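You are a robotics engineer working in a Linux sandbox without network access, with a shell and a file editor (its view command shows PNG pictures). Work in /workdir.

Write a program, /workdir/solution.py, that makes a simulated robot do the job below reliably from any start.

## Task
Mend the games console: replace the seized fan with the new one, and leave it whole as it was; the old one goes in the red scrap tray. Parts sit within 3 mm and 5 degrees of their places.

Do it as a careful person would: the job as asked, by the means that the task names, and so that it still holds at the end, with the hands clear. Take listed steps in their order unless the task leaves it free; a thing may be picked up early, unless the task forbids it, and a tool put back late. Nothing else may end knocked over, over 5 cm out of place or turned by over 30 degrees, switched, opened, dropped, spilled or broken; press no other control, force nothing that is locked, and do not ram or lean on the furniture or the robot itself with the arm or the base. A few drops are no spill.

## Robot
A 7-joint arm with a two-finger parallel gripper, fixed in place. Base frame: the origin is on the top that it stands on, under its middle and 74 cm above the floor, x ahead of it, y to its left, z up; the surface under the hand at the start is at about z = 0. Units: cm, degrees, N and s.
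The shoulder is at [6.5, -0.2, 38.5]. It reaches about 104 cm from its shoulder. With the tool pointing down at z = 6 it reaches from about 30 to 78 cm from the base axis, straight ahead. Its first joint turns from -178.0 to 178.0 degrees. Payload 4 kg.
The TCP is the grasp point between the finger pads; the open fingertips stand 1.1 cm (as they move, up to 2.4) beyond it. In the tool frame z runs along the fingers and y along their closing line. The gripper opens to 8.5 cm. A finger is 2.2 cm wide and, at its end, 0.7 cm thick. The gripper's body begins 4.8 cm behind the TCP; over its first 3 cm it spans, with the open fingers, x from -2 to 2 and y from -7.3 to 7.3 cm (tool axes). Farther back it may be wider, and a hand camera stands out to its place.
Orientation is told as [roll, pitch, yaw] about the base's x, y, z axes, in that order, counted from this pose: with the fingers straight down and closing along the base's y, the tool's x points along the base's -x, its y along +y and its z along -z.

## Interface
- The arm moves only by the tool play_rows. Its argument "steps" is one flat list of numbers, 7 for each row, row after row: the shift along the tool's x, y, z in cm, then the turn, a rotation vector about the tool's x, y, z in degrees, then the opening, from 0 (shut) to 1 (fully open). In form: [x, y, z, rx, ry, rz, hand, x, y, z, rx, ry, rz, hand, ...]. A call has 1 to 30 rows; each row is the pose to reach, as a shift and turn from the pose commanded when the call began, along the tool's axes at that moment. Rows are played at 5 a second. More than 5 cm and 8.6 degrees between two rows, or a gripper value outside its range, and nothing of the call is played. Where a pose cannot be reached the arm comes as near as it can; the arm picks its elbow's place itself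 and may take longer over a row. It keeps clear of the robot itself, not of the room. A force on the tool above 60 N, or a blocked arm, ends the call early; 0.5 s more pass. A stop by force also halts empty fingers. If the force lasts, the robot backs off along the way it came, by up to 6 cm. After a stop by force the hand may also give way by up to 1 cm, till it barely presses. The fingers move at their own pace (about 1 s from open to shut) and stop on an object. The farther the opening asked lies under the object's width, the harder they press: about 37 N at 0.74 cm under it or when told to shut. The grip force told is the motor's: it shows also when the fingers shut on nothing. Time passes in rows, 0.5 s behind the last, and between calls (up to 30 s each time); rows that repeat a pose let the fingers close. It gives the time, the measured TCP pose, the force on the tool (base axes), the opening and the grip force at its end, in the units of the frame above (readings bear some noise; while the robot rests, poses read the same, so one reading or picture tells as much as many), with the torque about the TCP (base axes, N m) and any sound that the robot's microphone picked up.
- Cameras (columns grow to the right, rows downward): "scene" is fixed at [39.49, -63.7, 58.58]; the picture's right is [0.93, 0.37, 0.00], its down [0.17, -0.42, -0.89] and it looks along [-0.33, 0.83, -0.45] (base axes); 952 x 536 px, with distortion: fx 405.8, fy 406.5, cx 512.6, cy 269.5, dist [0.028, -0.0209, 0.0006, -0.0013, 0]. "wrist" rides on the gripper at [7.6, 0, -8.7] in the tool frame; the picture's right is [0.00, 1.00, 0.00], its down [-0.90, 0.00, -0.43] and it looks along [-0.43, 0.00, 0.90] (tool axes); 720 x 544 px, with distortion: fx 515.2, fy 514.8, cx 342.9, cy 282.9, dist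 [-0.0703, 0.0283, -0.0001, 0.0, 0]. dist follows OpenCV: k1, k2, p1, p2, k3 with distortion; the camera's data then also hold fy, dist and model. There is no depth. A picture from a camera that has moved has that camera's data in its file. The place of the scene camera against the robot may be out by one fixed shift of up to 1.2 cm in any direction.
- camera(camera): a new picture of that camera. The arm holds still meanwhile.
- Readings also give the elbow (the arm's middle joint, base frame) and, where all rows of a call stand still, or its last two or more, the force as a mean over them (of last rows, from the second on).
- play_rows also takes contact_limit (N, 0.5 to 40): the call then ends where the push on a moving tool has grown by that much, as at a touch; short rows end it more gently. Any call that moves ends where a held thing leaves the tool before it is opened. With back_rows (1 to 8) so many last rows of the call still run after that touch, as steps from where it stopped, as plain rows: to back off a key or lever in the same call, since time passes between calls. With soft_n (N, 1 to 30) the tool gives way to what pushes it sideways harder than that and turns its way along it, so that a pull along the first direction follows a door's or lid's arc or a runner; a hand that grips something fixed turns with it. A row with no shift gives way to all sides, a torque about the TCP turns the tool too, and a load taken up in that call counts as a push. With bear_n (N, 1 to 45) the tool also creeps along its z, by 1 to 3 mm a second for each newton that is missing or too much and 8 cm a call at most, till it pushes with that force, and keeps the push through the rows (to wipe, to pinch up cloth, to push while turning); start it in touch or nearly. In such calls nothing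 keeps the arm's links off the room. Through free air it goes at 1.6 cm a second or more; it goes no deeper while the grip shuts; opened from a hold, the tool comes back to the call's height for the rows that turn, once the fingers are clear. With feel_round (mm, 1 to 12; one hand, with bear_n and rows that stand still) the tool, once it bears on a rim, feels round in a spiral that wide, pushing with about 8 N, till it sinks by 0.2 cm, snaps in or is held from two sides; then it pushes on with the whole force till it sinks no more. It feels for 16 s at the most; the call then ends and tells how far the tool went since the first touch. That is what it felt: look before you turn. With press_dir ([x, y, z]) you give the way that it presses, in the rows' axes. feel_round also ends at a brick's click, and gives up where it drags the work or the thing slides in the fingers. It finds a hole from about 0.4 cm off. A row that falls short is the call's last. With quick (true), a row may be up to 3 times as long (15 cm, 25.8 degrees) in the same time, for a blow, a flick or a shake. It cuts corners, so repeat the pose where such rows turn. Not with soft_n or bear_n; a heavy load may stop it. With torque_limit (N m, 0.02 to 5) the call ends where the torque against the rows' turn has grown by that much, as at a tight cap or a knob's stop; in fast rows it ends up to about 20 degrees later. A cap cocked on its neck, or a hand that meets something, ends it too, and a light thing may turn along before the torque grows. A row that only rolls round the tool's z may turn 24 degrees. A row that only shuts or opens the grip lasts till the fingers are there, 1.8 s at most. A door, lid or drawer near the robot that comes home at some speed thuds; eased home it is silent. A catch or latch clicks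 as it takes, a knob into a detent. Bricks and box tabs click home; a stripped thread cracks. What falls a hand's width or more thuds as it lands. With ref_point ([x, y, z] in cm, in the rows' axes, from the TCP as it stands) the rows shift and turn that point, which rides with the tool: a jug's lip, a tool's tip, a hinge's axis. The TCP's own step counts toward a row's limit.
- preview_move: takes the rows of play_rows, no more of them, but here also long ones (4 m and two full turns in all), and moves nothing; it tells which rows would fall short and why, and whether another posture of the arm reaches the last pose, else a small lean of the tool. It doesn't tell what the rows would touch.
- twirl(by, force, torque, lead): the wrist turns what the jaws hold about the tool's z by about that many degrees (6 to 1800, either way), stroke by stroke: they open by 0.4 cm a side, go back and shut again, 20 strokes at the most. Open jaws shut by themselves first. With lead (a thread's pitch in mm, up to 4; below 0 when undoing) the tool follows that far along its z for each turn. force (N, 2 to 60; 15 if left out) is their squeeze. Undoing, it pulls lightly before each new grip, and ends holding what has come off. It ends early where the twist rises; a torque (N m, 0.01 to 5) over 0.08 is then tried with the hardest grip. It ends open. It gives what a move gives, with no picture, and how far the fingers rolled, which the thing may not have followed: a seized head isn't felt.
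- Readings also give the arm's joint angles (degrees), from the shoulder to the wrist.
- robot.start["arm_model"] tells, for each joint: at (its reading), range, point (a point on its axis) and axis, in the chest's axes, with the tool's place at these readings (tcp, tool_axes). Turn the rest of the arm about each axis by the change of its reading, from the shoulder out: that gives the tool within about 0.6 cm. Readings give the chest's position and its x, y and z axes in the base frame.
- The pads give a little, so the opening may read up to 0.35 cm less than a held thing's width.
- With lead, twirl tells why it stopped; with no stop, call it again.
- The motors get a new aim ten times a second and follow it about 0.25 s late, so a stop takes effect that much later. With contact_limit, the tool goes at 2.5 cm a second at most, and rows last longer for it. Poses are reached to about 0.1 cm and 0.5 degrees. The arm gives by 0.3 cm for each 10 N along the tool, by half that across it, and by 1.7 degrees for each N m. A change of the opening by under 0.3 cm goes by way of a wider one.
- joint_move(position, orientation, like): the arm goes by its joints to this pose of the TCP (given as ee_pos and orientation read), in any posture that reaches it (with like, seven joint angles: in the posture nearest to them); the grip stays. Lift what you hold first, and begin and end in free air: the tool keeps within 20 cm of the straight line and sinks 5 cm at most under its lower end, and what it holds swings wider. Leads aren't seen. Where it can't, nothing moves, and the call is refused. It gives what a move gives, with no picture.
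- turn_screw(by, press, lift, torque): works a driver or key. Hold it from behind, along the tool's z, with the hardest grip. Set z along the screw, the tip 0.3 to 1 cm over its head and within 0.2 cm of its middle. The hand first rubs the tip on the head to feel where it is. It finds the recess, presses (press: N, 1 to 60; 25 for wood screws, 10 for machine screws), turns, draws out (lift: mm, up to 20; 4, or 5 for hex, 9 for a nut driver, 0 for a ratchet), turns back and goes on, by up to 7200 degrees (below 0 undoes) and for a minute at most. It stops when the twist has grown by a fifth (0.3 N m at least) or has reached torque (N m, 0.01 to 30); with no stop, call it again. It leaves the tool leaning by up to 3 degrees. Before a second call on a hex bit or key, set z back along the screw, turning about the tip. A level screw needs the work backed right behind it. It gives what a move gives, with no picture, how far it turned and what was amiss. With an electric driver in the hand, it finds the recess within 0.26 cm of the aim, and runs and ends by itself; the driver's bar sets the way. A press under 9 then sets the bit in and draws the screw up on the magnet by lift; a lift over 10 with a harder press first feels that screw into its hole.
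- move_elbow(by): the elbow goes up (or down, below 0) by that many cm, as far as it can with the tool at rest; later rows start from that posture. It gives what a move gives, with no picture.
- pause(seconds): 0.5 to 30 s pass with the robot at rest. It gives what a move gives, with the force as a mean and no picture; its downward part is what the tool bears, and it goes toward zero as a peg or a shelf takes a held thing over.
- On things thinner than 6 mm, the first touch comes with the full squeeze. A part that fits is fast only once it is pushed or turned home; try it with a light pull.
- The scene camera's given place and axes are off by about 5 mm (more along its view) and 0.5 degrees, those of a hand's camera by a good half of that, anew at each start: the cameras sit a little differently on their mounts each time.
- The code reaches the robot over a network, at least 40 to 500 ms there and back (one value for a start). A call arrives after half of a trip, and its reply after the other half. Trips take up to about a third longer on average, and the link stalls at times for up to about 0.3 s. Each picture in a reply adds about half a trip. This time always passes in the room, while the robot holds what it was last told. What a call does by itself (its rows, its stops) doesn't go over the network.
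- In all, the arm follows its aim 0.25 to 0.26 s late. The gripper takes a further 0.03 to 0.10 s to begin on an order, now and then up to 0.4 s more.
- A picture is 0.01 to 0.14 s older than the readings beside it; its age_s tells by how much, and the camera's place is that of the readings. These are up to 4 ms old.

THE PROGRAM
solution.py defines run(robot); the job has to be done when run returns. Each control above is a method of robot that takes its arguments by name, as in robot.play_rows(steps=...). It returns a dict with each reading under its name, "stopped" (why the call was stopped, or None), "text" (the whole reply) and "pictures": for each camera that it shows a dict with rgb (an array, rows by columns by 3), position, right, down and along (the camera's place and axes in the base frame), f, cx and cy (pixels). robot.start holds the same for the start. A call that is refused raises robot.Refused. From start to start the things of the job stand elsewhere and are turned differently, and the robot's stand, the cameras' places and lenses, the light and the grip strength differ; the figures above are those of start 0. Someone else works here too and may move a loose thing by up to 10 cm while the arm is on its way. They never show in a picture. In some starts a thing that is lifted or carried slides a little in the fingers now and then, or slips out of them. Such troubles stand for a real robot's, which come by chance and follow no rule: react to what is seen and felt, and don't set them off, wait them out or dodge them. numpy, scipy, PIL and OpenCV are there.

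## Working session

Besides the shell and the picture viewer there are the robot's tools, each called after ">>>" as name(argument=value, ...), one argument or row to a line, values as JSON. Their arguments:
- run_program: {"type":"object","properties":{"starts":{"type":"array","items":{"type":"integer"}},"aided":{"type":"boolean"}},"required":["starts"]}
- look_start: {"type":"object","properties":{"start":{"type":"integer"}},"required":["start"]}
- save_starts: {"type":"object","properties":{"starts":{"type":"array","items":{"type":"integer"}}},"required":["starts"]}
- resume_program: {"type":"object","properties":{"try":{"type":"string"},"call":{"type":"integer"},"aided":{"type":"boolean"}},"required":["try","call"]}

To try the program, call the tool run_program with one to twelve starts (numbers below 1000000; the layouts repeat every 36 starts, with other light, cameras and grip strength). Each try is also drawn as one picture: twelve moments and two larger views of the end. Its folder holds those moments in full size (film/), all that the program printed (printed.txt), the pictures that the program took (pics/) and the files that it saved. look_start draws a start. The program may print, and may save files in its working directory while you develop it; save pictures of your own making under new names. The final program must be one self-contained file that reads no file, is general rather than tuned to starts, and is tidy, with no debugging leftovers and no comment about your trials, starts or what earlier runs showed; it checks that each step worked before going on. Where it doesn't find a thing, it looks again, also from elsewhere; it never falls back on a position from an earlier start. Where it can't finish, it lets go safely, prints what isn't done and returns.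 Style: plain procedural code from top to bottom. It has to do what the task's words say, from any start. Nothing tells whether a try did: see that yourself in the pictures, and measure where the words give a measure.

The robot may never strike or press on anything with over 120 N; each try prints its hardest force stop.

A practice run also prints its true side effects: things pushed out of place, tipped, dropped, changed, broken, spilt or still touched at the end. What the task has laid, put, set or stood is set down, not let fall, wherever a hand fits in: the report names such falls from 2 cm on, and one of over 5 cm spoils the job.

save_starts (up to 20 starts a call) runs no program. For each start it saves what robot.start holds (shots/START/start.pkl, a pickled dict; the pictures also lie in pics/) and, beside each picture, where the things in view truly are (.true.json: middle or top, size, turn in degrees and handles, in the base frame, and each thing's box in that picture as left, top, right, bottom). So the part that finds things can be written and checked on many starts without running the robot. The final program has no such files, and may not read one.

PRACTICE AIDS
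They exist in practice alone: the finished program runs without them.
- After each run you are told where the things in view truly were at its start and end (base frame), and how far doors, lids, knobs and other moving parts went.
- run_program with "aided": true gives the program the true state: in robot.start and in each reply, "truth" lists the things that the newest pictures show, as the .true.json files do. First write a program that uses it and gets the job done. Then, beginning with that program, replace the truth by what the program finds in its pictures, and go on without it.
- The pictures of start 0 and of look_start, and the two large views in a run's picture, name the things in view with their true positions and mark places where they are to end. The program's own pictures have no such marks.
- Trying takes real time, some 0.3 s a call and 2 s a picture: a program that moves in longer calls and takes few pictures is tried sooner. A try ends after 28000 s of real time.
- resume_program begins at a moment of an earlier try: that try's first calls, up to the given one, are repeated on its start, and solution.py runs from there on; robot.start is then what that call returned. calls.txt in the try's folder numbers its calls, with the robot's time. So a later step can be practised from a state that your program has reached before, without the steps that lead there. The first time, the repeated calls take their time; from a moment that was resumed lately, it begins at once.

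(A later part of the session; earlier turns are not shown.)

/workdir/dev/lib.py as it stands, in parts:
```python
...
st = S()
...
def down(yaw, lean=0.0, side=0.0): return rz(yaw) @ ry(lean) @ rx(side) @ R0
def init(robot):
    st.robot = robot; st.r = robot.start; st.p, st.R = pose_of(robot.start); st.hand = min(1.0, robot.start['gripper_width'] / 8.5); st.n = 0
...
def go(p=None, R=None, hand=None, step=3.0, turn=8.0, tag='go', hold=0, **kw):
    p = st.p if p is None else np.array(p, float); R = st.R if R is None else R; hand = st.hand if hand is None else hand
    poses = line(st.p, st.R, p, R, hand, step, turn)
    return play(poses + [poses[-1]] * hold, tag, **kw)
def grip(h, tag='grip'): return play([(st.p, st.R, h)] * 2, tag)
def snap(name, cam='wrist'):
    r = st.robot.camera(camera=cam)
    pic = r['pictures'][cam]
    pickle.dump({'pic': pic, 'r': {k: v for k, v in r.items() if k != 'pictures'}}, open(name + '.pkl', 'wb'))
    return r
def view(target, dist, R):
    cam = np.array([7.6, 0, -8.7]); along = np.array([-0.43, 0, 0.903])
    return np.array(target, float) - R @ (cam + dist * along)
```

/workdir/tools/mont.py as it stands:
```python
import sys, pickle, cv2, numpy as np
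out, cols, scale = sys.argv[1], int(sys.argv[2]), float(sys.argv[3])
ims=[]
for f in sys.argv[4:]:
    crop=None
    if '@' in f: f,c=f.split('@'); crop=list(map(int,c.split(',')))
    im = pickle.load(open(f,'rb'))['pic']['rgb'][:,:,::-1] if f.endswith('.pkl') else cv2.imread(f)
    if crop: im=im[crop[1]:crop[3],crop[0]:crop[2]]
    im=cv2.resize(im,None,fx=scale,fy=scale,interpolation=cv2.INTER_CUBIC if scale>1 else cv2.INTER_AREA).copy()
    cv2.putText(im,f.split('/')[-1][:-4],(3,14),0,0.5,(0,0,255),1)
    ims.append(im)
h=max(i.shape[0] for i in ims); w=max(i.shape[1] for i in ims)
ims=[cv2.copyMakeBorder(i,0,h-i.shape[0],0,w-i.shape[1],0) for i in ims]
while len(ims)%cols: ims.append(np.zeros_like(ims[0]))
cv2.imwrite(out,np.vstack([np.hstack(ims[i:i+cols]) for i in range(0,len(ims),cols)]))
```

```bash
cd /workdir; R=runs/005_start1; cut -c1-170 $R/printed.txt | head -64;  python3 tools/mont.py view/m.png 3 0.8 $R/b0.pkl $R/b1.pkl $R/b2.pkl $R/f0.pkl $R/f2.pkl $R/f4.pkl
```

```text
go t=3.1 [7.93, 54.84, 14.94] [0.1, 0.2, 90.1] F [-0.7, -0.6, -0.2] T [0.0, -0.02, 0.01] w 8.53 0.0 stop None J [72.4, 52.0, -28.3, 82.3, 27.7, 52.9, 161.7]
go t=4.8 [7.98, 54.95, 3.92] [0.0, 0.1, 90.0] F [0.0, -0.2, 0.2] T [0.02, 0.01, -0.01] w 0.0 21.8 stop None J [75.1, 62.2, -23.1, 83.2, 31.7, 41.2, 158.7]
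grip t=6.0 [8.0, 54.95, 3.97] [0.0, 0.0, 90.0] F [-0.3, 0.1, -0.1] T [-0.02, 0.0, -0.01] w 0.0 22.6 stop None J [75.0, 62.1, -23.1, 83.3, 31.7, 41.2, 158.7]
     | mean force: [-0.11, -0.01, 0.21]
touch table h=0.0 t=8.6 [7.92, 55.06, 2.39] [0.0, 0.1, 90.0] F [-0.4, -0.7, 0.2] T [0.02, 0.02, -0.03] w 0.0 22.1 stop stopped in row 7: the force on the tool changed by 
     | stopped in row 7: the force on the tool changed by as much as was asked; the commanded pose now lies on the row's line, as far along as the tool got
go t=9.5 [7.97, 54.87, 5.06] [0.0, 0.0, 90.0] F [0.1, -0.3, -0.1] T [0.02, 0.01, -0.03] w 0.0 21.6 stop None J [74.6, 61.0, -23.9, 83.6, 31.9, 42.2, 158.5]
go t=11.0 [8.07, 54.92, 4.09] [0.0, 0.1, 90.0] F [0.3, 0.0, 0.2] T [-0.01, 0.03, 0.02] w 1.69 0.0 stop None J [74.7, 62.1, -23.6, 83.3, 32.3, 41.5, 158.4]
grip t=12.1 [8.07, 54.92, 4.09] [0.0, 0.1, 90.0] F [0.1, -1.0, -0.7] T [0.02, -0.01, 0.0] w 1.69 0.1 stop None J [74.7, 62.1, -23.6, 83.3, 32.3, 41.5, 158.4]
     | mean force: [0.09, 0.01, -0.18]
touch table h=0.2 t=14.7 [8.06, 54.95, 2.42] [0.0, 0.1, 90.0] F [0.7, -0.8, 0.0] T [0.02, 0.01, -0.01] w 1.69 0.2 stop stopped in row 8: the force on the tool changed by 
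     | stopped in row 8: the force on the tool changed by as much as was asked; the commanded pose now lies on the row's line, as far along as the tool got
go t=15.7 [7.97, 54.91, 4.98] [0.0, 0.1, 90.0] F [1.2, -0.6, -0.8] T [0.05, -0.02, -0.01] w 1.69 0.1 stop None J [74.3, 61.3, -24.5, 83.4, 32.6, 42.5, 158.1]
go t=16.8 [8.05, 54.95, 4.03] [0.0, 0.1, 90.0] F [0.0, -0.6, 0.4] T [0.03, -0.01, -0.03] w 3.43 0.0 stop None J [74.4, 62.4, -24.1, 83.2, 33.0, 41.7, 157.9]
grip t=17.9 [8.04, 54.96, 4.07] [0.0, 0.0, 90.0] F [0.8, 0.0, 0.3] T [0.03, 0.04, 0.05] w 3.43 0.1 stop None J [74.4, 62.3, -24.1, 83.2, 33.0, 41.6, 157.9]
     | mean force: [-0.09, -0.11, 0.11]
touch table h=0.4 t=20.5 [8.02, 55.02, 2.33] [0.0, 0.1, 90.0] F [0.0, 0.2, 1.0] T [-0.01, -0.03, -0.01] w 3.43 0.0 stop stopped in row 8: the force on the tool changed by
     | stopped in row 8: the force on the tool changed by as much as was asked; the commanded pose now lies on the row's line, as far along as the tool got
go t=21.5 [8.04, 55.06, 4.99] [0.0, 0.0, 90.0] F [-0.6, 0.1, 0.1] T [0.01, -0.01, -0.02] w 3.43 0.0 stop None J [74.0, 61.5, -25.0, 83.2, 33.2, 42.7, 157.8]
go t=22.4 [8.09, 55.05, 4.0] [0.0, 0.1, 90.0] F [-0.3, 0.2, -1.2] T [-0.01, 0.01, 0.04] w 6.0 0.0 stop None J [74.1, 62.5, -24.7, 83.0, 33.6, 42.0, 157.6]
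grip t=23.5 [8.1, 55.06, 4.04] [0.0, 0.0, 90.0] F [0.3, 1.1, -0.3] T [-0.02, 0.0, -0.01] w 6.0 0.0 stop None J [74.1, 62.5, -24.7, 83.0, 33.6, 41.9, 157.5]
     | mean force: [0.22, 0.01, -0.14]
touch table h=0.7 t=26.5 [8.06, 54.96, 1.89] [0.0, 0.0, 90.0] F [0.0, -0.1, 0.5] T [-0.03, -0.03, -0.01] w 6.0 0.1 stop stopped in row 9: the force on the tool changed by
     | stopped in row 9: the force on the tool changed by as much as was asked; the commanded pose now lies on the row's line, as far along as the tool got
go t=27.6 [7.99, 55.06, 4.94] [0.0, 0.0, 90.0] F [-0.7, -0.1, 0.6] T [0.0, -0.02, -0.01] w 6.0 0.0 stop None J [73.8, 61.7, -25.5, 83.2, 33.9, 42.9, 157.2]
go t=29.1 [7.88, 55.0, 14.84] [0.0, -0.1, 89.9] F [-0.9, -0.5, -0.4] T [-0.01, 0.01, 0.01] w 5.61 0.1 stop None J [71.2, 52.7, -30.9, 82.2, 30.5, 53.5, 159.5]
go t=33.1 [25.67, 66.9, 14.1] [-0.1, -0.2, 90.0] F [-0.5, 0.3, 0.5] T [0.0, 0.01, 0.0] w 5.61 0.1 stop None J [59.8, 87.1, -96.1, 34.9, 93.5, 95.6, 175.3]
     | out of reach, approached as far as the arm can: row 8 (row 8: joint 7 at its end (1 is at the shoulder); short by 1.9 cm and 0.0 degrees)
touch lid t=35.2 [25.95, 67.11, 12.69] [0.0, -0.2, 89.4] F [0.6, 0.2, 0.4] T [0.01, 0.01, 0.02] w 5.61 0.0 stop None J [60.0, 87.3, -92.2, 33.8, 90.4, 93.3, 175.6]
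     | out of reach, approached as far as the arm can: row 5 (row 5: joint 7 at its end (1 is at the shoulder); short by 0.3 cm and 0.0 degrees)
go t=36.1 [26.01, 67.01, 13.45] [0.0, -0.2, 89.4] F [-0.5, -0.2, -0.5] T [-0.01, 0.01, 0.0] w 5.61 0.0 stop None J [59.8, 86.6, -92.1, 33.9, 90.0, 93.8, 175.6]
grip t=38.4 [26.0, 67.02, 13.43] [0.0, -0.2, 89.4] F [0.9, -0.3, 0.8] T [0.0, 0.01, -0.01] w 0.0 22.9 stop None J [59.9, 86.7, -92.1, 33.9, 90.0, 93.8, 175.6]
     | mean force: [0.01, 0.08, 0.08]
lift t=40.5 [26.02, 67.02, 13.85] [0.0, -0.3, 89.4] F [1.1, 0.4, -0.2] T [0.03, -0.02, -0.01] w 0.0 22.9 stop None J [59.9, 87.0, -94.9, 34.0, 92.4, 94.9, 175.5]
     | mean force: [-0.42, -0.17, 0.23]
lift t=42.2 [26.03, 67.03, 14.18] [0.0, -0.2, 89.4] F [0.6, -0.3, 0.2] T [-0.03, 0.03, 0.0] w 0.0 23.3 stop None J [60.0, 86.7, -94.8, 33.6, 92.2, 95.2, 175.7]
     | mean force: [-0.26, 0.03, 0.14]
lift t=44.0 [25.94, 67.04, 14.66] [-0.4, -0.5, 89.4] F [-0.4, -0.3, 0.6] T [-0.01, -0.02, 0.03] w 0.0 23.3 stop None J [59.8, 86.3, -94.6, 34.5, 92.1, 95.2, 175.1]
     | mean force: [-0.1, 0.2, 0.1]
lift t=45.1 [26.01, 66.89, 16.12] [-0.4, -0.5, 89.4] F [0.1, 0.2, -0.3] T [0.0, -0.01, 0.0] w 0.0 23.3 stop None J [60.0, 86.2, -99.1, 34.3, 95.8, 97.8, 175.3]
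     | out of reach, approached as far as the arm can: row 2 (row 2: joint 7 at its end (1 is at the shoulder); short by 0.5 cm and 0.0 degrees)
go t=48.8 [4.87, 66.93, 16.2] [-0.5, -0.5, 89.4] F [1.0, -0.7, 0.4] T [0.03, 0.03, 0.01] w 0.0 23.9 stop None J [72.6, 86.4, -98.7, 46.8, 94.0, 98.6, 150.1]
set t=53.5 [4.97, 66.97, 6.28] [-0.4, -0.5, 89.4] F [0.6, 0.5, 0.1] T [0.02, 0.02, -0.03] w 0.0 23.4 stop None J [71.7, 94.5, -95.8, 48.5, 97.8, 91.2, 149.6]
set t=55.0 [4.93, 66.95, 4.14] [-0.4, -0.5, 89.5] F [-0.3, 0.7, -1.4] T [0.0, 0.0, -0.01] w 0.0 24.1 stop None J [71.7, 96.5, -96.0, 48.4, 99.3, 89.9, 149.6]
grip t=57.3 [4.94, 66.96, 4.17] [-0.4, -0.5, 89.5] F [-0.5, 0.1, -0.3] T [0.0, 0.03, 0.0] w 5.6 0.1 stop None J [71.7, 96.4, -96.0, 48.4, 99.3, 89.9, 149.6]
     | mean force: [0.1, -0.19, -0.11]
go t=59.3 [4.9, 66.94, 19.96] [-0.3, -0.5, 89.5] F [1.0, 0.0, -1.1] T [-0.02, -0.02, 0.03] w 5.6 0.0 stop None J [73.4, 83.5, -100.2, 44.3, 93.3, 101.5, 151.6]
go t=61.6 [27.23, 65.27, 16.86] [0.4, 0.0, 90.0] F [1.1, 0.4, -0.3] T [-0.03, 0.04, 0.03] w 5.6 0.0 stop None J [57.0, 85.9, -99.8, 37.7, 94.9, 99.2, 175.4]
go t=64.0 [25.22, 66.11, 17.0] [0.0, -0.1, 44.9] F [0.3, -1.2, -0.1] T [0.05, -0.01, -0.01] w 5.6 0.0 stop None J [59.2, 85.3, -98.3, 37.0, 93.8, 98.7, 128.7]
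go t=66.3 [24.54, 68.15, 17.06] [-0.3, 0.2, 0.0] F [-0.2, 0.9, 0.0] T [-0.02, -0.01, 0.02] w 5.6 0.0 stop None J [64.7, 85.1, -99.4, 26.2, 96.0, 98.8, 89.2]
go t=69.8 [27.54, 66.78, 17.01] [0.0, -0.3, 86.2] F [-0.7, 0.0, -0.8] T [-0.04, 0.02, 0.03] w 5.6 0.1 stop None J [60.0, 85.2, -98.6, 31.0, 94.9, 98.2, 175.2]
     | out of reach, approached as far as the arm can: row 12 (row 12: joint 7 at its end (1 is at the shoulder); short by 0.3 cm and 9.0 degrees)
go t=72.0 [27.13, 57.04, 13.59] [0.0, -25.0, 89.7] F [0.2, -0.2, -0.2] T [0.02, 0.02, -0.01] w 5.6 0.2 stop None J [27.3, 94.8, -99.5, 96.5, 107.5, 79.0, 146.5]
[{'name': 'new fan', 'centre': [26.0, 43.3, 2.0], 'size': [1.2, 4.0, 4.0], 'yaw': 174.0, 'tilt': 0, 'foot_top_z': [0.0, 4.0]}, {'name': 'console lid', 'centre': [27.3, 68
```

View /workdir/view/m.png

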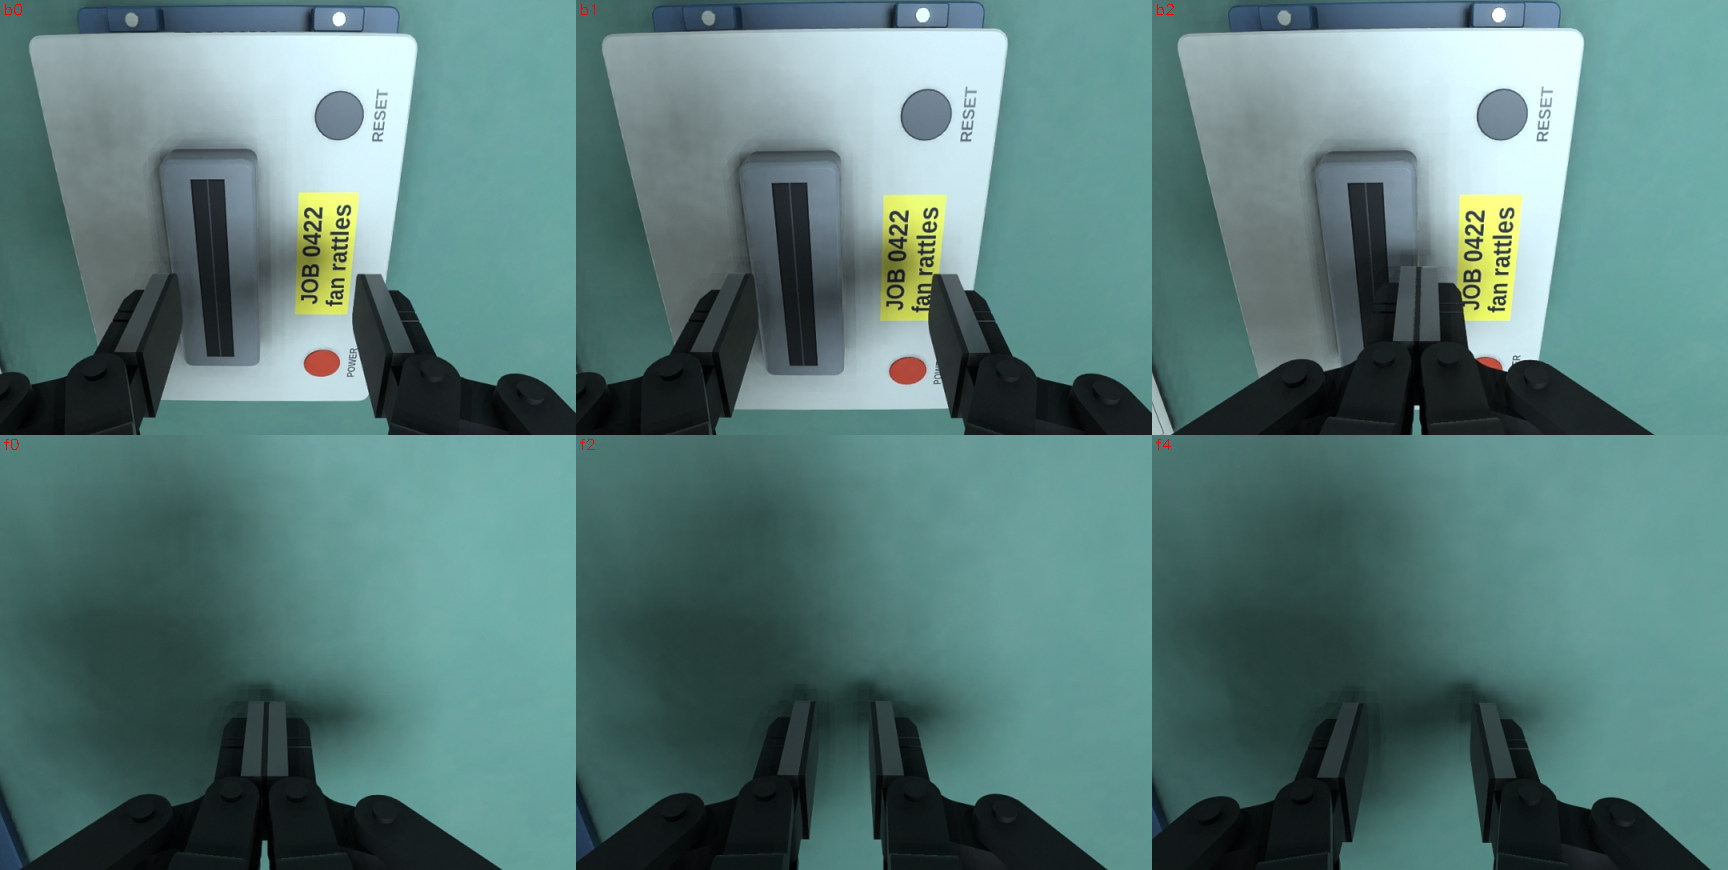

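```bash
cd /workdir; cat > dev/e2.py <<'E'
def run(robot):
    init(robot)
    C = np.array([27.3, 68.0, 0])
    R = down(-90)
    go([15, 55, 20], R, hand=0.65)
    go(C + [0, 0, 14], R)
    snap('b0')
    go(C + [-1, 0, 14], R)
    go(C + [-1, 0, 8], step=0.3, contact_limit=3, tag='touch lid')
    go(st.p + [1, 0, 0.7])
    snap('b1')
    grip(0.0)
    snap('b2')
    for k in range(3):
        go(st.p + [0, 0, 0.4], step=0.2, hold=2, tag='lift')
    go(st.p + [0, 0, 5], step=1, hold=2, tag='lift')
    snap('b3'); snap('b3s', 'scene')
    go(st.p + [-21, 0, 0], step=2)
    go(st.p + [0, 0, -12], step=0.5, contact_limit=5, tag='set')
    snap('b4')
    grip(0.65)
    go([st.p[0], st.p[1], 20])
    R = down(-90); go(view(C + [0, -2, 4], 24, R), R, hand=1); snap('c0')
    R = down(-45); go(view(C + [0, -2, 4], 24, R), R); snap('c1')
    R = down(0); go(view(C + [0, -2, 4], 24, R), R); snap('c2')
    R = down(50); go(view(C + [0, -2, 4], 24, R), R); snap('c3')
    R = down(50, -25); go(view(C + [0, -3, 3], 24, R), R); snap('c4')
    R = down(-50); go(view(C + [0, -2, 4], 24, R), R)
    R = down(-160); go(view(C + [0, -2, 4], 24, R), R); snap('c5')
    print(st.r.get('truth'))
E
cat dev/lib.py dev/e2.py > solution.py
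```

```text
(no output)
```

>>> run_program(
  starts=[1],
  aided=true,
)

```text
start 1: the program ran to its end; ended at 54 s after 34 calls; force stops 0; side effects: none; picture: runs/006_start1/film.png
truly, at the start (base frame, cm): new fan middle [26.0, 43.3, 2.0], turned 174.0 degrees; console lid middle [27.3, 68.0, 6.3], turned -90.0 degrees; red scrap tray top [36.3, 49.0, 0.4], turned -90.0 degrees; fan holder middle [23.3, 50.5, 0.9], turned -90.0 degrees
truly, at the end (base frame, cm): new fan middle [26.0, 43.3, 2.0], turned 174.0 degrees; console lid middle [27.3, 68.0, 6.3], turned -90.0 degrees; red scrap tray top [36.3, 49.0, 0.4], turned -90.0 degrees; fan holder middle [23.3, 50.5, 0.9], turned -90.0 degrees; red scrap tray middle [36.3, 49.0, 1.3], turned -90.0 degrees; leaflet middle [55.1, 67.1, 13.3], turned -93.0 degrees
[6.3, 68.0, 8.28] [0.0, -0.1, -89.9] F [0.3, 0.2, -0.3] T [-0.01, -0.02, 0.0] w 0.01 23.9 stop None J [93.9, 70.3, 13.1, 45.4, -13.6, 65.4, 6.4]
set t=30.6 [6.33, 67.99, 6.18] [0.0, -0.1, -89.9] F [0.2, -1.2, -0.3] T [0.01, 0.04, 0.0] w 0.01 23.2 stop None J [93.8, 72.1, 12.8, 45.3, -13.6, 63.7, 6.4]
grip t=32.9 [6.33, 68.0, 6.19] [0.0, 0.0, -89.9] F [-0.4, -0.1, -0.1] T [0.0, -0.01, -0.02] w 5.49 0.1 stop None J [93.8, 72.1, 12.8, 45.4, -13.6, 63.6, 6.4]
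     | mean force: [-0.03, -0.25, 0.02]
go t=34.8 [6.22, 68.05, 20.14] [0.0, 0.0, -89.9] F [0.2, -0.1, -0.7] T [-0.04, -0.01, 0.0] w 5.49 0.1 stop None J [94.0, 62.6, 14.3, 40.3, -13.0, 78.1, 5.5]
go t=37.1 [27.11, 68.66, 17.01] [-0.2, 0.0, -89.8] F [-0.9, -0.2, -0.3] T [0.0, -0.02, -0.02] w 8.5 0.2 stop None J [74.6, 74.0, 12.3, 19.8, -12.0, 86.7, 19.7]
go t=39.4 [25.28, 67.95, 16.99] [0.1, 0.0, -44.8] F [-0.3, -0.1, 0.8] T [-0.02, 0.0, 0.02] w 8.5 0.0 stop None J [76.1, 69.9, 9.3, 29.2, -8.8, 81.2, 63.7]
go t=41.8 [24.48, 66.02, 17.11] [0.1, -0.1, -0.3] F [0.1, 0.5, -0.2] T [0.02, 0.01, 0.02] w 8.53 0.0 stop None J [74.7, 65.0, 1.3, 40.2, -1.1, 74.8, 105.9]
go t=44.2 [25.54, 63.85, 17.04] [0.3, 0.1, 50.1] F [0.8, 0.3, -0.9] T [-0.03, 0.0, 0.04] w 8.53 0.0 stop None J [70.0, 62.3, -8.0, 47.1, 7.1, 71.0, 154.1]
go t=46.5 [22.09, 58.9, 13.53] [0.4, -24.9, 49.8] F [0.3, 1.2, 0.3] T [-0.01, -0.05, -0.02] w 8.5 0.1 stop None J [83.5, 47.3, 4.3, 96.7, 33.0, 17.0, 118.6]
go t=50.3 [25.66, 67.99, 17.03] [0.1, -0.1, -50.0] F [-0.8, 0.9, 0.3] T [-0.04, -0.04, 0.01] w 8.53 0.1 stop None J [75.3, 70.4, 7.2, 27.9, -6.7, 81.9, 58.0]
go t=53.9 [29.81, 66.83, 17.0] [0.1, 0.0, -160.3] F [0.4, 0.3, -0.1] T [-0.02, 0.02, -0.01] w 8.47 0.0 stop None J [74.2, 71.2, 19.3, 26.8, -18.2, 83.4, -45.9]
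[{'name': 'new fan', 'centre': [26.0, 43.3, 2.0], 'size': [1.2, 4.0, 4.0], 'yaw': 174.0, 'tilt': 0, 'foot_top_z': [0.0, 4.0]}, {'name': 'console lid', 'centre': [27.3, 68.0, 6.3], 'size': [17.6, 13.6, 6.1], 'yaw': -90.0, 'tilt': 0, 'foot_top_z': [3.2, 9.3]}, {'name': 'red scrap tray', 'top': [36.3, 49.0, 0.4], 'size': [10.0, 8.0], 'yaw': -90.0}, {'name': 'fan holder', 'centre': [23.3, 50.5, 0.9], 'size': [6.0, 7.2, 1.8], 'yaw': -90.0, 'tilt': 0, 'foot_top_z': [0.0, 1.8]}, {'name': 'red scrap tray', 'centre': [36.3, 49.0, 1.3], 'size': [11.0, 9.0, 2.5], 'yaw': -90.0, 'tilt': 0, 'foot_top_z': [0.0, 2.5]}, {'name': 'leaflet', 'centre': [55.1, 67.1, 13.3], 'size': [42.0, 19.3, 26.5], 'yaw': -93.0, 'tilt': 0, 'foot_top_z': [0.0, 26.5]}]
```

```bash
cd /workdir; R=runs/006_start1; cut -c1-150 $R/printed.txt | head -16;  python3 tools/mont.py view/m.png 3 0.6 $R/b0.pkl $R/b1.pkl $R/b2.pkl
```

```text
go t=3.2 [14.93, 54.86, 19.95] [0.0, 0.0, -89.9] F [0.1, -0.4, -0.4] T [-0.01, 0.06, 0.01] w 5.52 0.1 stop None J [88.8, 44.9, 14.7, 79.8, -12.3, 56.9
go t=5.5 [27.39, 68.0, 14.12] [0.0, 0.0, -89.9] F [-0.2, 0.3, 0.7] T [0.01, -0.01, -0.01] w 5.52 0.1 stop None J [75.4, 73.3, 14.7, 26.9, -14.3, 80.6,
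go t=6.8 [26.31, 67.93, 14.07] [0.1, 0.0, -89.9] F [-0.2, 0.0, 0.6] T [-0.02, 0.01, -0.01] w 5.52 0.2 stop None J [76.5, 72.3, 14.6, 29.5, -14.1, 79.1
touch lid t=9.8 [26.32, 68.07, 11.28] [0.1, 0.0, -89.9] F [0.2, 0.1, 0.2] T [0.01, -0.02, -0.01] w 5.52 0.1 stop stopped in row 12: the force on the t
     | stopped in row 12: the force on the tool changed by as much as was asked; the commanded pose now lies on the row's line, as far along as the to
go t=10.8 [27.2, 67.93, 11.98] [-0.1, 0.0, -89.9] F [-0.3, 1.0, -0.2] T [0.03, 0.03, 0.0] w 5.52 0.0 stop None J [75.5, 74.3, 14.1, 28.6, -14.0, 77.9,
grip t=13.0 [27.21, 67.95, 12.01] [0.0, 0.0, -89.9] F [-0.1, -0.4, 0.1] T [-0.01, 0.03, 0.02] w 0.01 23.4 stop None J [75.6, 74.3, 14.2, 28.6, -13.9, 
     | mean force: [0.08, 0.01, 0.06]
lift t=15.1 [27.28, 68.02, 12.36] [0.0, 0.0, -89.9] F [0.3, 0.0, -0.6] T [0.02, 0.05, 0.01] w 0.01 23.5 stop None J [75.5, 74.3, 14.2, 27.9, -13.9, 78
     | mean force: [0.16, -0.13, 0.03]
lift t=16.9 [27.26, 68.01, 12.77] [0.0, 0.0, -89.9] F [0.8, -0.4, -0.7] T [-0.04, 0.04, 0.02] w 0.01 23.7 stop None J [75.5, 74.0, 14.2, 27.9, -13.8, 
     | mean force: [0.16, 0.17, -0.04]
lift t=18.6 [27.37, 67.97, 13.25] [0.0, 0.0, -89.9] F [0.7, -0.6, -0.2] T [0.02, -0.03, 0.0] w 0.01 24.0 stop None J [75.4, 73.7, 14.1, 27.7, -13.8, 7
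     | mean force: [-0.15, -0.39, -0.08]
lift t=20.7 [27.36, 68.03, 18.28] [0.0, 0.0, -89.9] F [1.0, -0.2, -0.6] T [0.0, 0.01, -0.01] w 0.01 23.2 stop None J [74.9, 71.6, 14.0, 23.1, -13.3, 8
     | mean force: [0.28, -0.1, 0.54]
```

View /workdir/view/m.png

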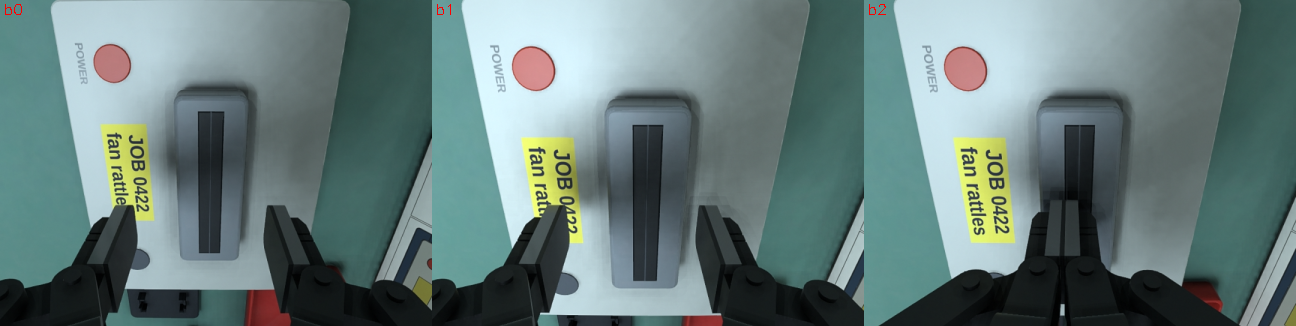

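```bash
cd /workdir; cat > tools/geo.py <<'E'
import pickle, json, numpy as np, cv2
def load(f):
    if f.endswith('.pkl'):
        d=pickle.load(open(f,'rb')); return d['pic'] if 'pic' in d else d['pictures']['wrist']
    p=json.load(open(f[:-4]+'.json')); p={k:(np.array(v) if isinstance(v,list) else v) for k,v in p.items()}; p['rgb']=cv2.imread(f)[:,:,::-1].copy(); return p
def axes(p): return np.array([p['right'],p['down'],p['along']],float)
def project(p,X):
    c=(np.asarray(X,float)-p['position'])@axes(p).T
    x=c[...,0]/c[...,2]; y=c[...,1]/c[...,2]; k1,k2,p1,p2,k3=p['dist']; r2=x*x+y*y; g=1+r2*(k1+r2*(k2+r2*k3))
    return np.stack([p['f']*(x*g+2*p1*x*y+p2*(r2+2*x*x))+p['cx'], p['fy']*(y*g+p1*(r2+2*y*y)+2*p2*x*y)+p['cy']],-1)
def ray(p,uv):
    K=np.array([[p['f'],0,p['cx']],[0,p['fy'],p['cy']],[0,0,1]])
    q=cv2.undistortPoints(np.array(uv,float).reshape(-1,1,2),K,np.array(p['dist'],float)).reshape(-1,2)
    d=np.c_[q,np.ones(len(q))]@axes(p); return d/np.linalg.norm(d,axis=1,keepdims=True)
def hit(p,uv,z):
    d=ray(p,uv); return p['position']+d*((z-p['position'][2])/d[:,2])[:,None]
def frame(x,y,yaw):
    c,s=np.cos(np.radians(yaw)),np.sin(np.radians(yaw)); return np.array([x,y,0.]),np.array([[c,-s,0],[s,c,0],[0,0,1]])
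def ortho(p,fr,z,box,ppc=40,grid=True,gain=1.0):
    u=np.arange(box[0],box[1],1/ppc); v=np.arange(box[3],box[2],-1/ppc); U,V=np.meshgrid(u,v)
    X=np.stack([U,V,U*0+z],-1)@fr[1].T+fr[0]; m=project(p,X).astype(np.float32)
    im=cv2.remap(p['rgb'][:,:,::-1].copy(),m[...,0],m[...,1],cv2.INTER_CUBIC)
    if gain!=1: im=(255*(im/255.)**(1/gain)).astype(np.uint8)
    if grid:
        for a in range(int(np.ceil(box[0])),int(box[1])+1):
            cv2.putText(im,str(a),(int((a-box[0])*ppc)-4,11),0,0.38,(0,0,255),1)
            for b in range(int(np.ceil(box[2])),int(box[3])+1):
                cv2.drawMarker(im,(int(round((a-box[0])*ppc)),int(round((box[3]-b)*ppc))),(0,0,255),0,3,1)
        for b in range(int(np.ceil(box[2])),int(box[3])+1): cv2.putText(im,str(b),(1,int((box[3]-b)*ppc)+4),0,0.38,(0,0,255),1)
    return im
def tri(obs):
    A=np.zeros((3,3)); b=np.zeros(3)
    for p,uv in obs:
        d=ray(p,uv)[0]; M=np.eye(3)-np.outer(d,d); A+=M; b+=M@p['position']
    X=np.linalg.solve(A,b); return X,[np.round(project(p,X)-uv,1) for p,uv in obs]
E
python3 - <<'E'
import sys; sys.path.insert(0,'/workdir/tools')
from geo import *
fr=frame(27.3,68,-90)
ims=[ortho(load(f'/workdir/runs/006_start1/{n}.pkl'),fr,z,(-11,11,-9,9),36) for n,z in (('c0',8.0),('c2',8.0),('c3',9.3),('c5',9.3))]
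cv2.imwrite('/workdir/view/m.png',np.vstack([np.hstack(ims[:2]),np.hstack(ims[2:])]))
E
```

```text
(no output)
```

View /workdir/view/m.png

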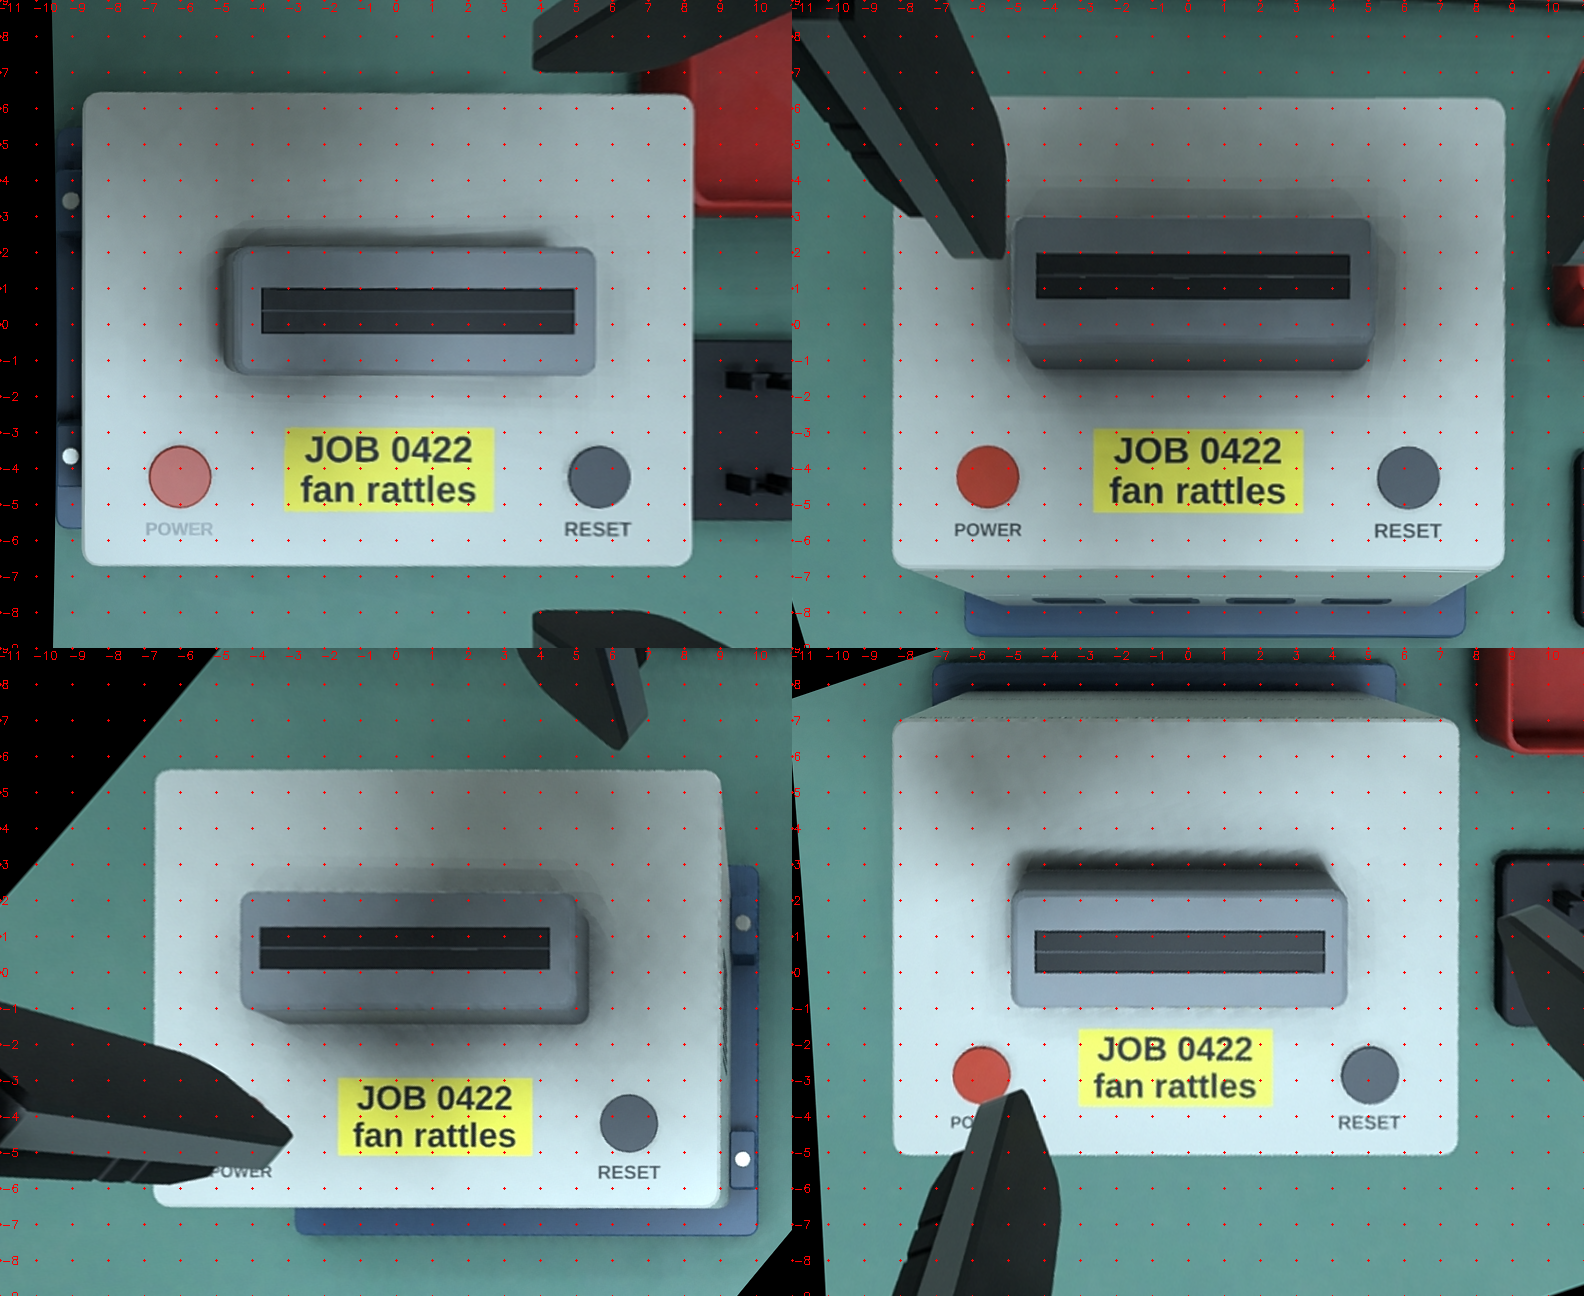

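```bash
cd /workdir; python3 - <<'E'
s=open('dev/e2.py').read()
s=s.replace("""    go(C + [0, 0, 14], R)
    snap('b0')
    go(C + [-1, 0, 14], R)
    go(C + [-1, 0, 8], step=0.3, contact_limit=3, tag='touch lid')
    go(st.p + [1, 0, 0.7])
""","""    go(C + [0.7, 0, 13], R)
    go(C + [0.7, 0, 8], step=0.3, contact_limit=3, tag='touch lid')
    go(st.p + [0, 0, 0.55])
""")
open('dev/e2.py','w').write(s)
E
cat dev/lib.py dev/e2.py > solution.py
```

```text
(no output)
```

>>> run_program(
  starts=[1],
  aided=true,
)

```text
start 1: the program ran to its end; ended at 51 s after 31 calls; force stops 0; side effects: none; picture: runs/007_start1/film.png
truly, at the start (base frame, cm): new fan middle [26.0, 43.3, 2.0], turned 174.0 degrees; console lid middle [27.3, 68.0, 6.3], turned -90.0 degrees; red scrap tray top [36.3, 49.0, 0.4], turned -90.0 degrees; fan holder middle [23.3, 50.5, 0.9], turned -90.0 degrees
truly, at the end (base frame, cm): new fan middle [26.0, 43.3, 2.0], turned 174.0 degrees; steel shield middle [27.3, 67.9, 5.9], turned -90.0 degrees; console lid middle [6.5, 68.1, 3.1], turned -90.0 degrees; seized fan middle [27.3, 61.8, 3.4], turned -90.0 degrees; red scrap tray top [36.3, 49.0, 0.4], turned -90.0 degrees; fan holder middle [23.3, 50.5, 0.9], turned -90.0 degrees; red scrap tray middle [36.3, 49.0, 1.3], turned -90.0 degrees; leaflet middle [55.1, 67.1, 13.3], turned -93.0 degrees
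ow's line, as far along as the tool got
grip t=30.4 [7.01, 68.05, 7.09] [-0.1, 0.3, -90.1] F [-0.3, 0.3, 0.9] T [-0.03, 0.0, 0.01] w 5.55 0.1 stop None J [93.2, 71.1, 12.7, 45.9, -13.5, 63.7, 6.9]
     | mean force: [0.01, -0.09, 0.15]
go t=32.1 [7.1, 67.98, 19.94] [-0.1, 0.3, -90.1] F [-0.1, -1.1, -0.6] T [0.01, -0.01, -0.02] w 5.55 0.0 stop None J [92.8, 62.2, 12.5, 41.4, -11.4, 76.9, 5.6]
go t=34.3 [27.3, 68.64, 17.12] [0.0, -0.1, -90.0] F [-1.1, -0.4, -0.2] T [-0.02, 0.0, 0.01] w 8.52 0.0 stop None J [74.2, 74.3, 10.9, 19.0, -10.4, 87.2, 19.3]
go t=36.7 [25.32, 67.85, 17.12] [0.0, -0.3, -44.8] F [-0.9, -0.5, -0.2] T [-0.01, 0.01, 0.01] w 8.52 0.1 stop None J [75.9, 69.8, 8.3, 29.1, -7.6, 81.4, 63.3]
go t=39.0 [24.58, 66.01, 17.12] [-0.2, -0.2, 0.0] F [-0.1, 0.6, 0.3] T [0.0, 0.01, -0.01] w 8.52 0.1 stop None J [74.4, 65.4, 0.3, 39.3, 0.0, 75.5, 105.8]
go t=41.5 [25.54, 63.97, 17.12] [-0.4, 0.1, 50.1] F [0.5, -0.1, 1.1] T [0.0, 0.02, -0.02] w 8.52 0.1 stop None J [70.4, 62.6, -8.0, 46.2, 7.8, 71.9, 153.6]
go t=43.7 [22.1, 58.91, 13.71] [-0.5, -24.9, 50.2] F [0.3, 1.2, 1.1] T [-0.03, 0.05, 0.0] w 8.52 0.1 stop None J [83.3, 47.2, 3.5, 96.2, 34.9, 18.5, 117.2]
go t=47.4 [25.62, 67.9, 17.14] [-0.3, -0.5, -50.0] F [0.6, -0.6, -0.3] T [-0.03, -0.02, -0.02] w 8.52 0.0 stop None J [75.0, 70.8, 5.8, 26.8, -5.3, 83.0, 57.6]
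go t=51.0 [29.95, 66.82, 17.07] [0.2, 0.0, -160.0] F [-0.4, 0.2, -0.6] T [0.04, 0.0, 0.0] w 8.52 0.1 stop None J [73.6, 71.3, 17.3, 26.3, -16.3, 83.6, -46.0]
[{'name': 'new fan', 'centre': [26.0, 43.3, 2.0], 'size': [1.2, 4.0, 4.0], 'yaw': 174.0, 'tilt': 0, 'foot_top_z': [0.0, 4.0]}, {'name': 'steel shield', 'centre': [27.3, 67.9, 5.9], 'size': [14.5, 9.6, 2.6], 'yaw': -90.0, 'tilt': 0, 'foot_top_z': [4.6, 7.2]}, {'name': 'console lid', 'centre': [6.5, 68.1, 3.1], 'size': [17.6, 13.6, 6.1], 'yaw': -90.0, 'tilt': 0, 'foot_top_z': [0.0, 6.1]}, {'name': 'seized fan', 'centre': [27.3, 61.8, 3.4], 'size': [1.2, 4.0, 4.0], 'yaw': -90.0, 'tilt': 0, 'foot_top_z': [1.4, 5.4]}, {'name': 'red scrap tray', 'top': [36.3, 49.0, 0.4], 'size': [10.0, 8.0], 'yaw': -90.0}, {'name': 'fan holder', 'centre': [23.3, 50.5, 0.9], 'size': [6.0, 7.2, 1.8], 'yaw': -90.0, 'tilt': 0, 'foot_top_z': [0.0, 1.8]}, {'name': 'red scrap tray', 'centre': [36.3, 49.0, 1.3], 'size': [11.0, 9.0, 2.5], 'yaw': -90.0, 'tilt': 0, 'foot_top_z': [0.0, 2.5]}, {'name': 'leaflet', 'centre': [55.1, 67.1, 13.3], 'size': [42.0, 19.3, 26.5], 'yaw': -93.0, 'tilt': 0, 'foot_top_z': [0.0, 26.5]}]
```

```bash
cd /workdir; R=$(ls -d runs/*_start1 | tail -1); echo $R; cut -c1-130 $R/printed.txt | head -24;  python3 tools/mont.py view/m.png 3 0.85 $R/b2.pkl $R/b3.pkl $R/c0.pkl $R/c2.pkl $R/c4.pkl $R/c5.pkl
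```

```text
runs/007_start1
go t=3.2 [14.94, 54.86, 19.98] [0.0, 0.1, -90.1] F [-0.8, -0.9, 0.1] T [0.02, -0.02, 0.02] w 5.52 0.1 stop None J [88.7, 44.8, 14.
go t=5.4 [28.05, 67.95, 13.1] [-0.1, 0.0, -90.1] F [-0.2, 0.4, 0.6] T [0.01, -0.01, -0.01] w 5.52 0.1 stop None J [74.7, 74.4, 14.
touch lid t=8.8 [28.01, 68.01, 9.7] [0.0, 0.1, -90.1] F [-1.4, -0.1, 1.3] T [-0.02, 0.01, -0.01] w 5.52 0.1 stop stopped in row 14
     | stopped in row 14: the force on the tool changed by as much as was asked; the commanded pose now lies on the row's line, as
go t=9.8 [28.03, 67.96, 10.29] [0.0, 0.1, -90.1] F [-0.5, 0.2, 0.4] T [0.01, -0.03, -0.05] w 5.52 0.0 stop None J [74.8, 76.0, 14.
grip t=11.8 [27.82, 67.97, 10.32] [-0.2, 0.1, -90.0] F [-1.9, -1.2, 0.8] T [0.39, 0.04, 0.05] w 3.38 29.1 stop None J [74.9, 76.0,
     | mean force: [-1.93, -0.81, 0.8]
lift t=13.9 [27.82, 67.98, 10.32] [-0.2, 0.0, -90.0] F [-2.9, -0.8, -4.1] T [0.35, 0.0, 0.01] w 3.38 28.5 stop None J [74.9, 76.1,
     | mean force: [-2.79, -0.45, -2.65]
lift t=15.7 [28.0, 68.01, 10.95] [0.0, 0.1, -90.1] F [0.4, 1.2, -1.2] T [0.0, -0.04, 0.0] w 3.38 28.8 stop None J [74.8, 75.6, 14.
     | mean force: [0.02, -0.08, -1.26]
     | heard: pop
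lift t=17.6 [27.99, 67.99, 11.33] [0.0, 0.1, -90.1] F [-1.1, 1.0, -0.9] T [0.0, 0.04, -0.01] w 3.38 28.4 stop None J [74.8, 75.3, 
     | mean force: [0.17, -0.02, -1.38]
lift t=19.9 [28.05, 68.0, 16.41] [0.0, 0.1, -90.1] F [0.4, -0.7, -1.4] T [0.01, 0.02, -0.01] w 3.38 28.3 stop None J [74.4, 72.7, 
     | mean force: [0.35, -0.06, -1.51]
go t=23.6 [6.97, 68.11, 16.44] [0.1, 0.1, -90.0] F [1.0, 1.1, -1.1] T [0.01, 0.03, -0.03] w 3.38 29.0 stop None J [93.6, 64.6, 14.
set t=28.6 [7.0, 68.11, 7.1] [-0.1, 0.4, -90.1] F [0.6, 0.4, -1.6] T [0.13, 0.08, -0.03] w 3.38 28.5 stop stopped in row 20: the f
     | stopped in row 20: the force on the tool changed by as much as was asked; the commanded pose now lies on the row's line, as
grip t=30.4 [7.01, 68.05, 7.09] [-0.1, 0.3, -90.1] F [-0.3, 0.3, 0.9] T [-0.03, 0.0, 0.01] w 5.55 0.1 stop None J [93.2, 71.1, 12.
     | mean force: [0.01, -0.09, 0.15]
go t=32.1 [7.1, 67.98, 19.94] [-0.1, 0.3, -90.1] F [-0.1, -1.1, -0.6] T [0.01, -0.01, -0.02] w 5.55 0.0 stop None J [92.8, 62.2, 1
go t=34.3 [27.3, 68.64, 17.12] [0.0, -0.1, -90.0] F [-1.1, -0.4, -0.2] T [-0.02, 0.0, 0.01] w 8.52 0.0 stop None J [74.2, 74.3, 10
go t=36.7 [25.32, 67.85, 17.12] [0.0, -0.3, -44.8] F [-0.9, -0.5, -0.2] T [-0.01, 0.01, 0.01] w 8.52 0.1 stop None J [75.9, 69.8, 
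```

View /workdir/view/m.png

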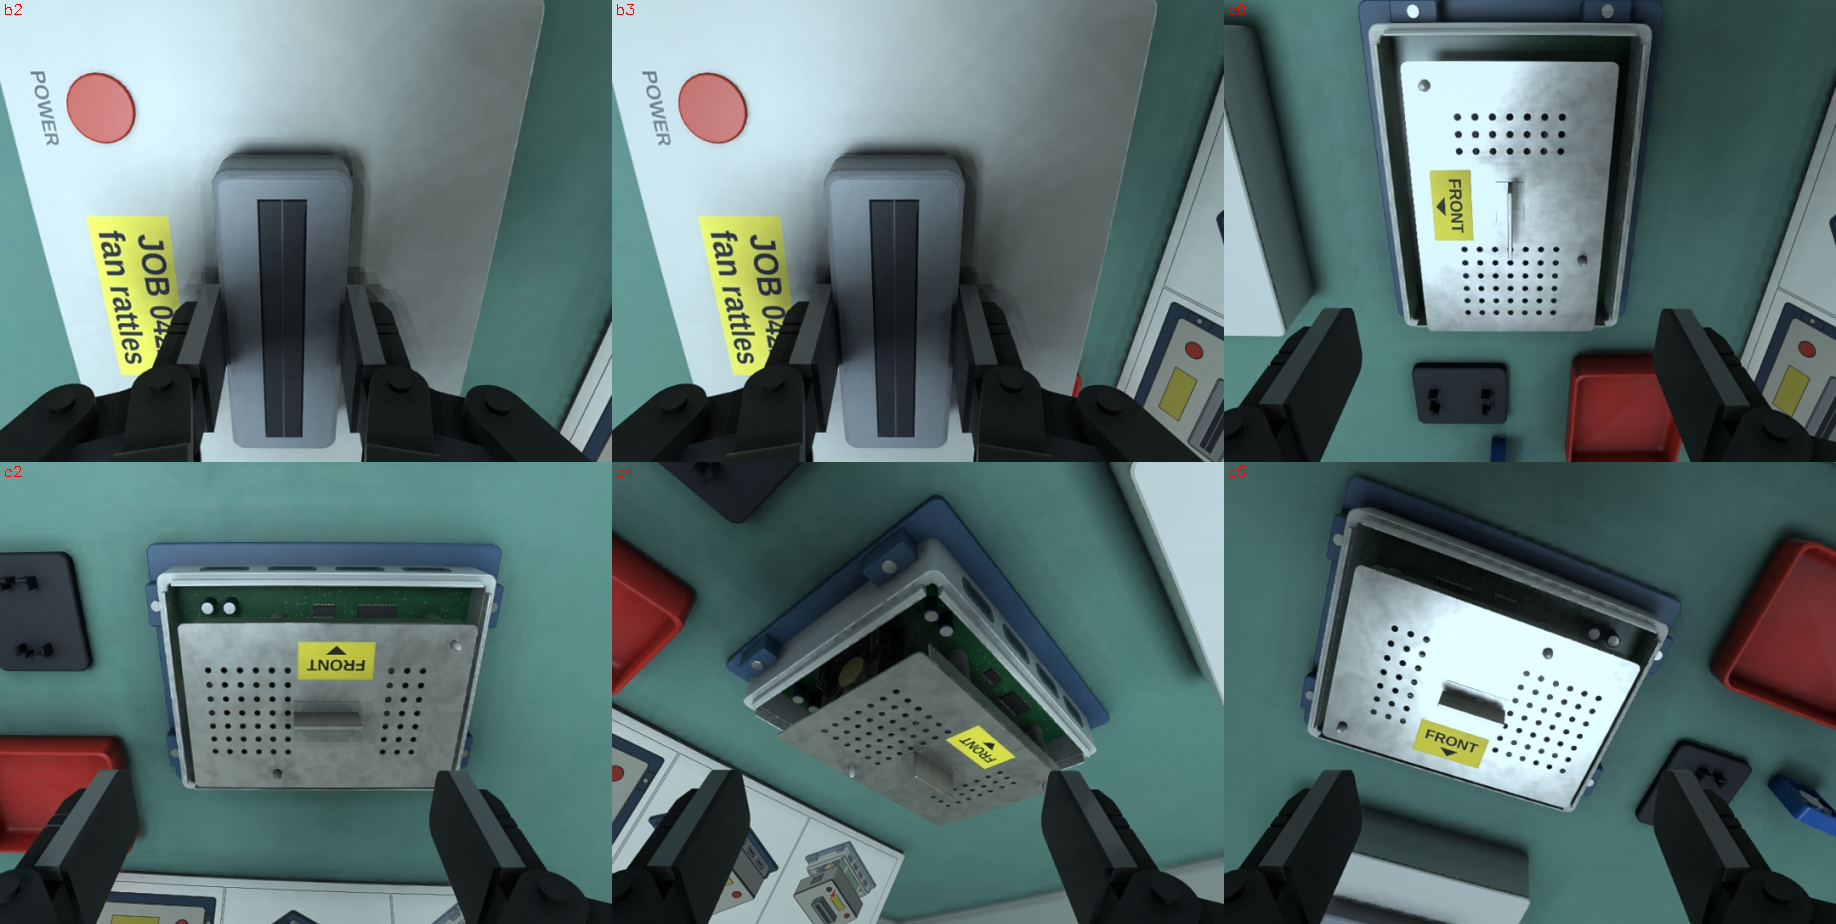

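```bash
cd /workdir; python3 - <<'E'
import sys; sys.path.insert(0,'/workdir/tools')
from geo import *
fr=frame(27.3,68,-90)
ims=[ortho(load(f'/workdir/runs/007_start1/{n}.pkl'),fr,z,(-10,10,-8,8),40) for n,z in (('c0',5.7),('c2',5.7),('c3',5.7),('c5',5.7))]
cv2.imwrite('/workdir/view/m.png',np.vstack([np.hstack(ims[:2]),np.hstack(ims[2:])]))
E
cat runs/007_start1/calls.txt | tail -3
```

```text
29 47.4 s play_rows
30 51.0 s play_rows
31 51.2 s camera
```

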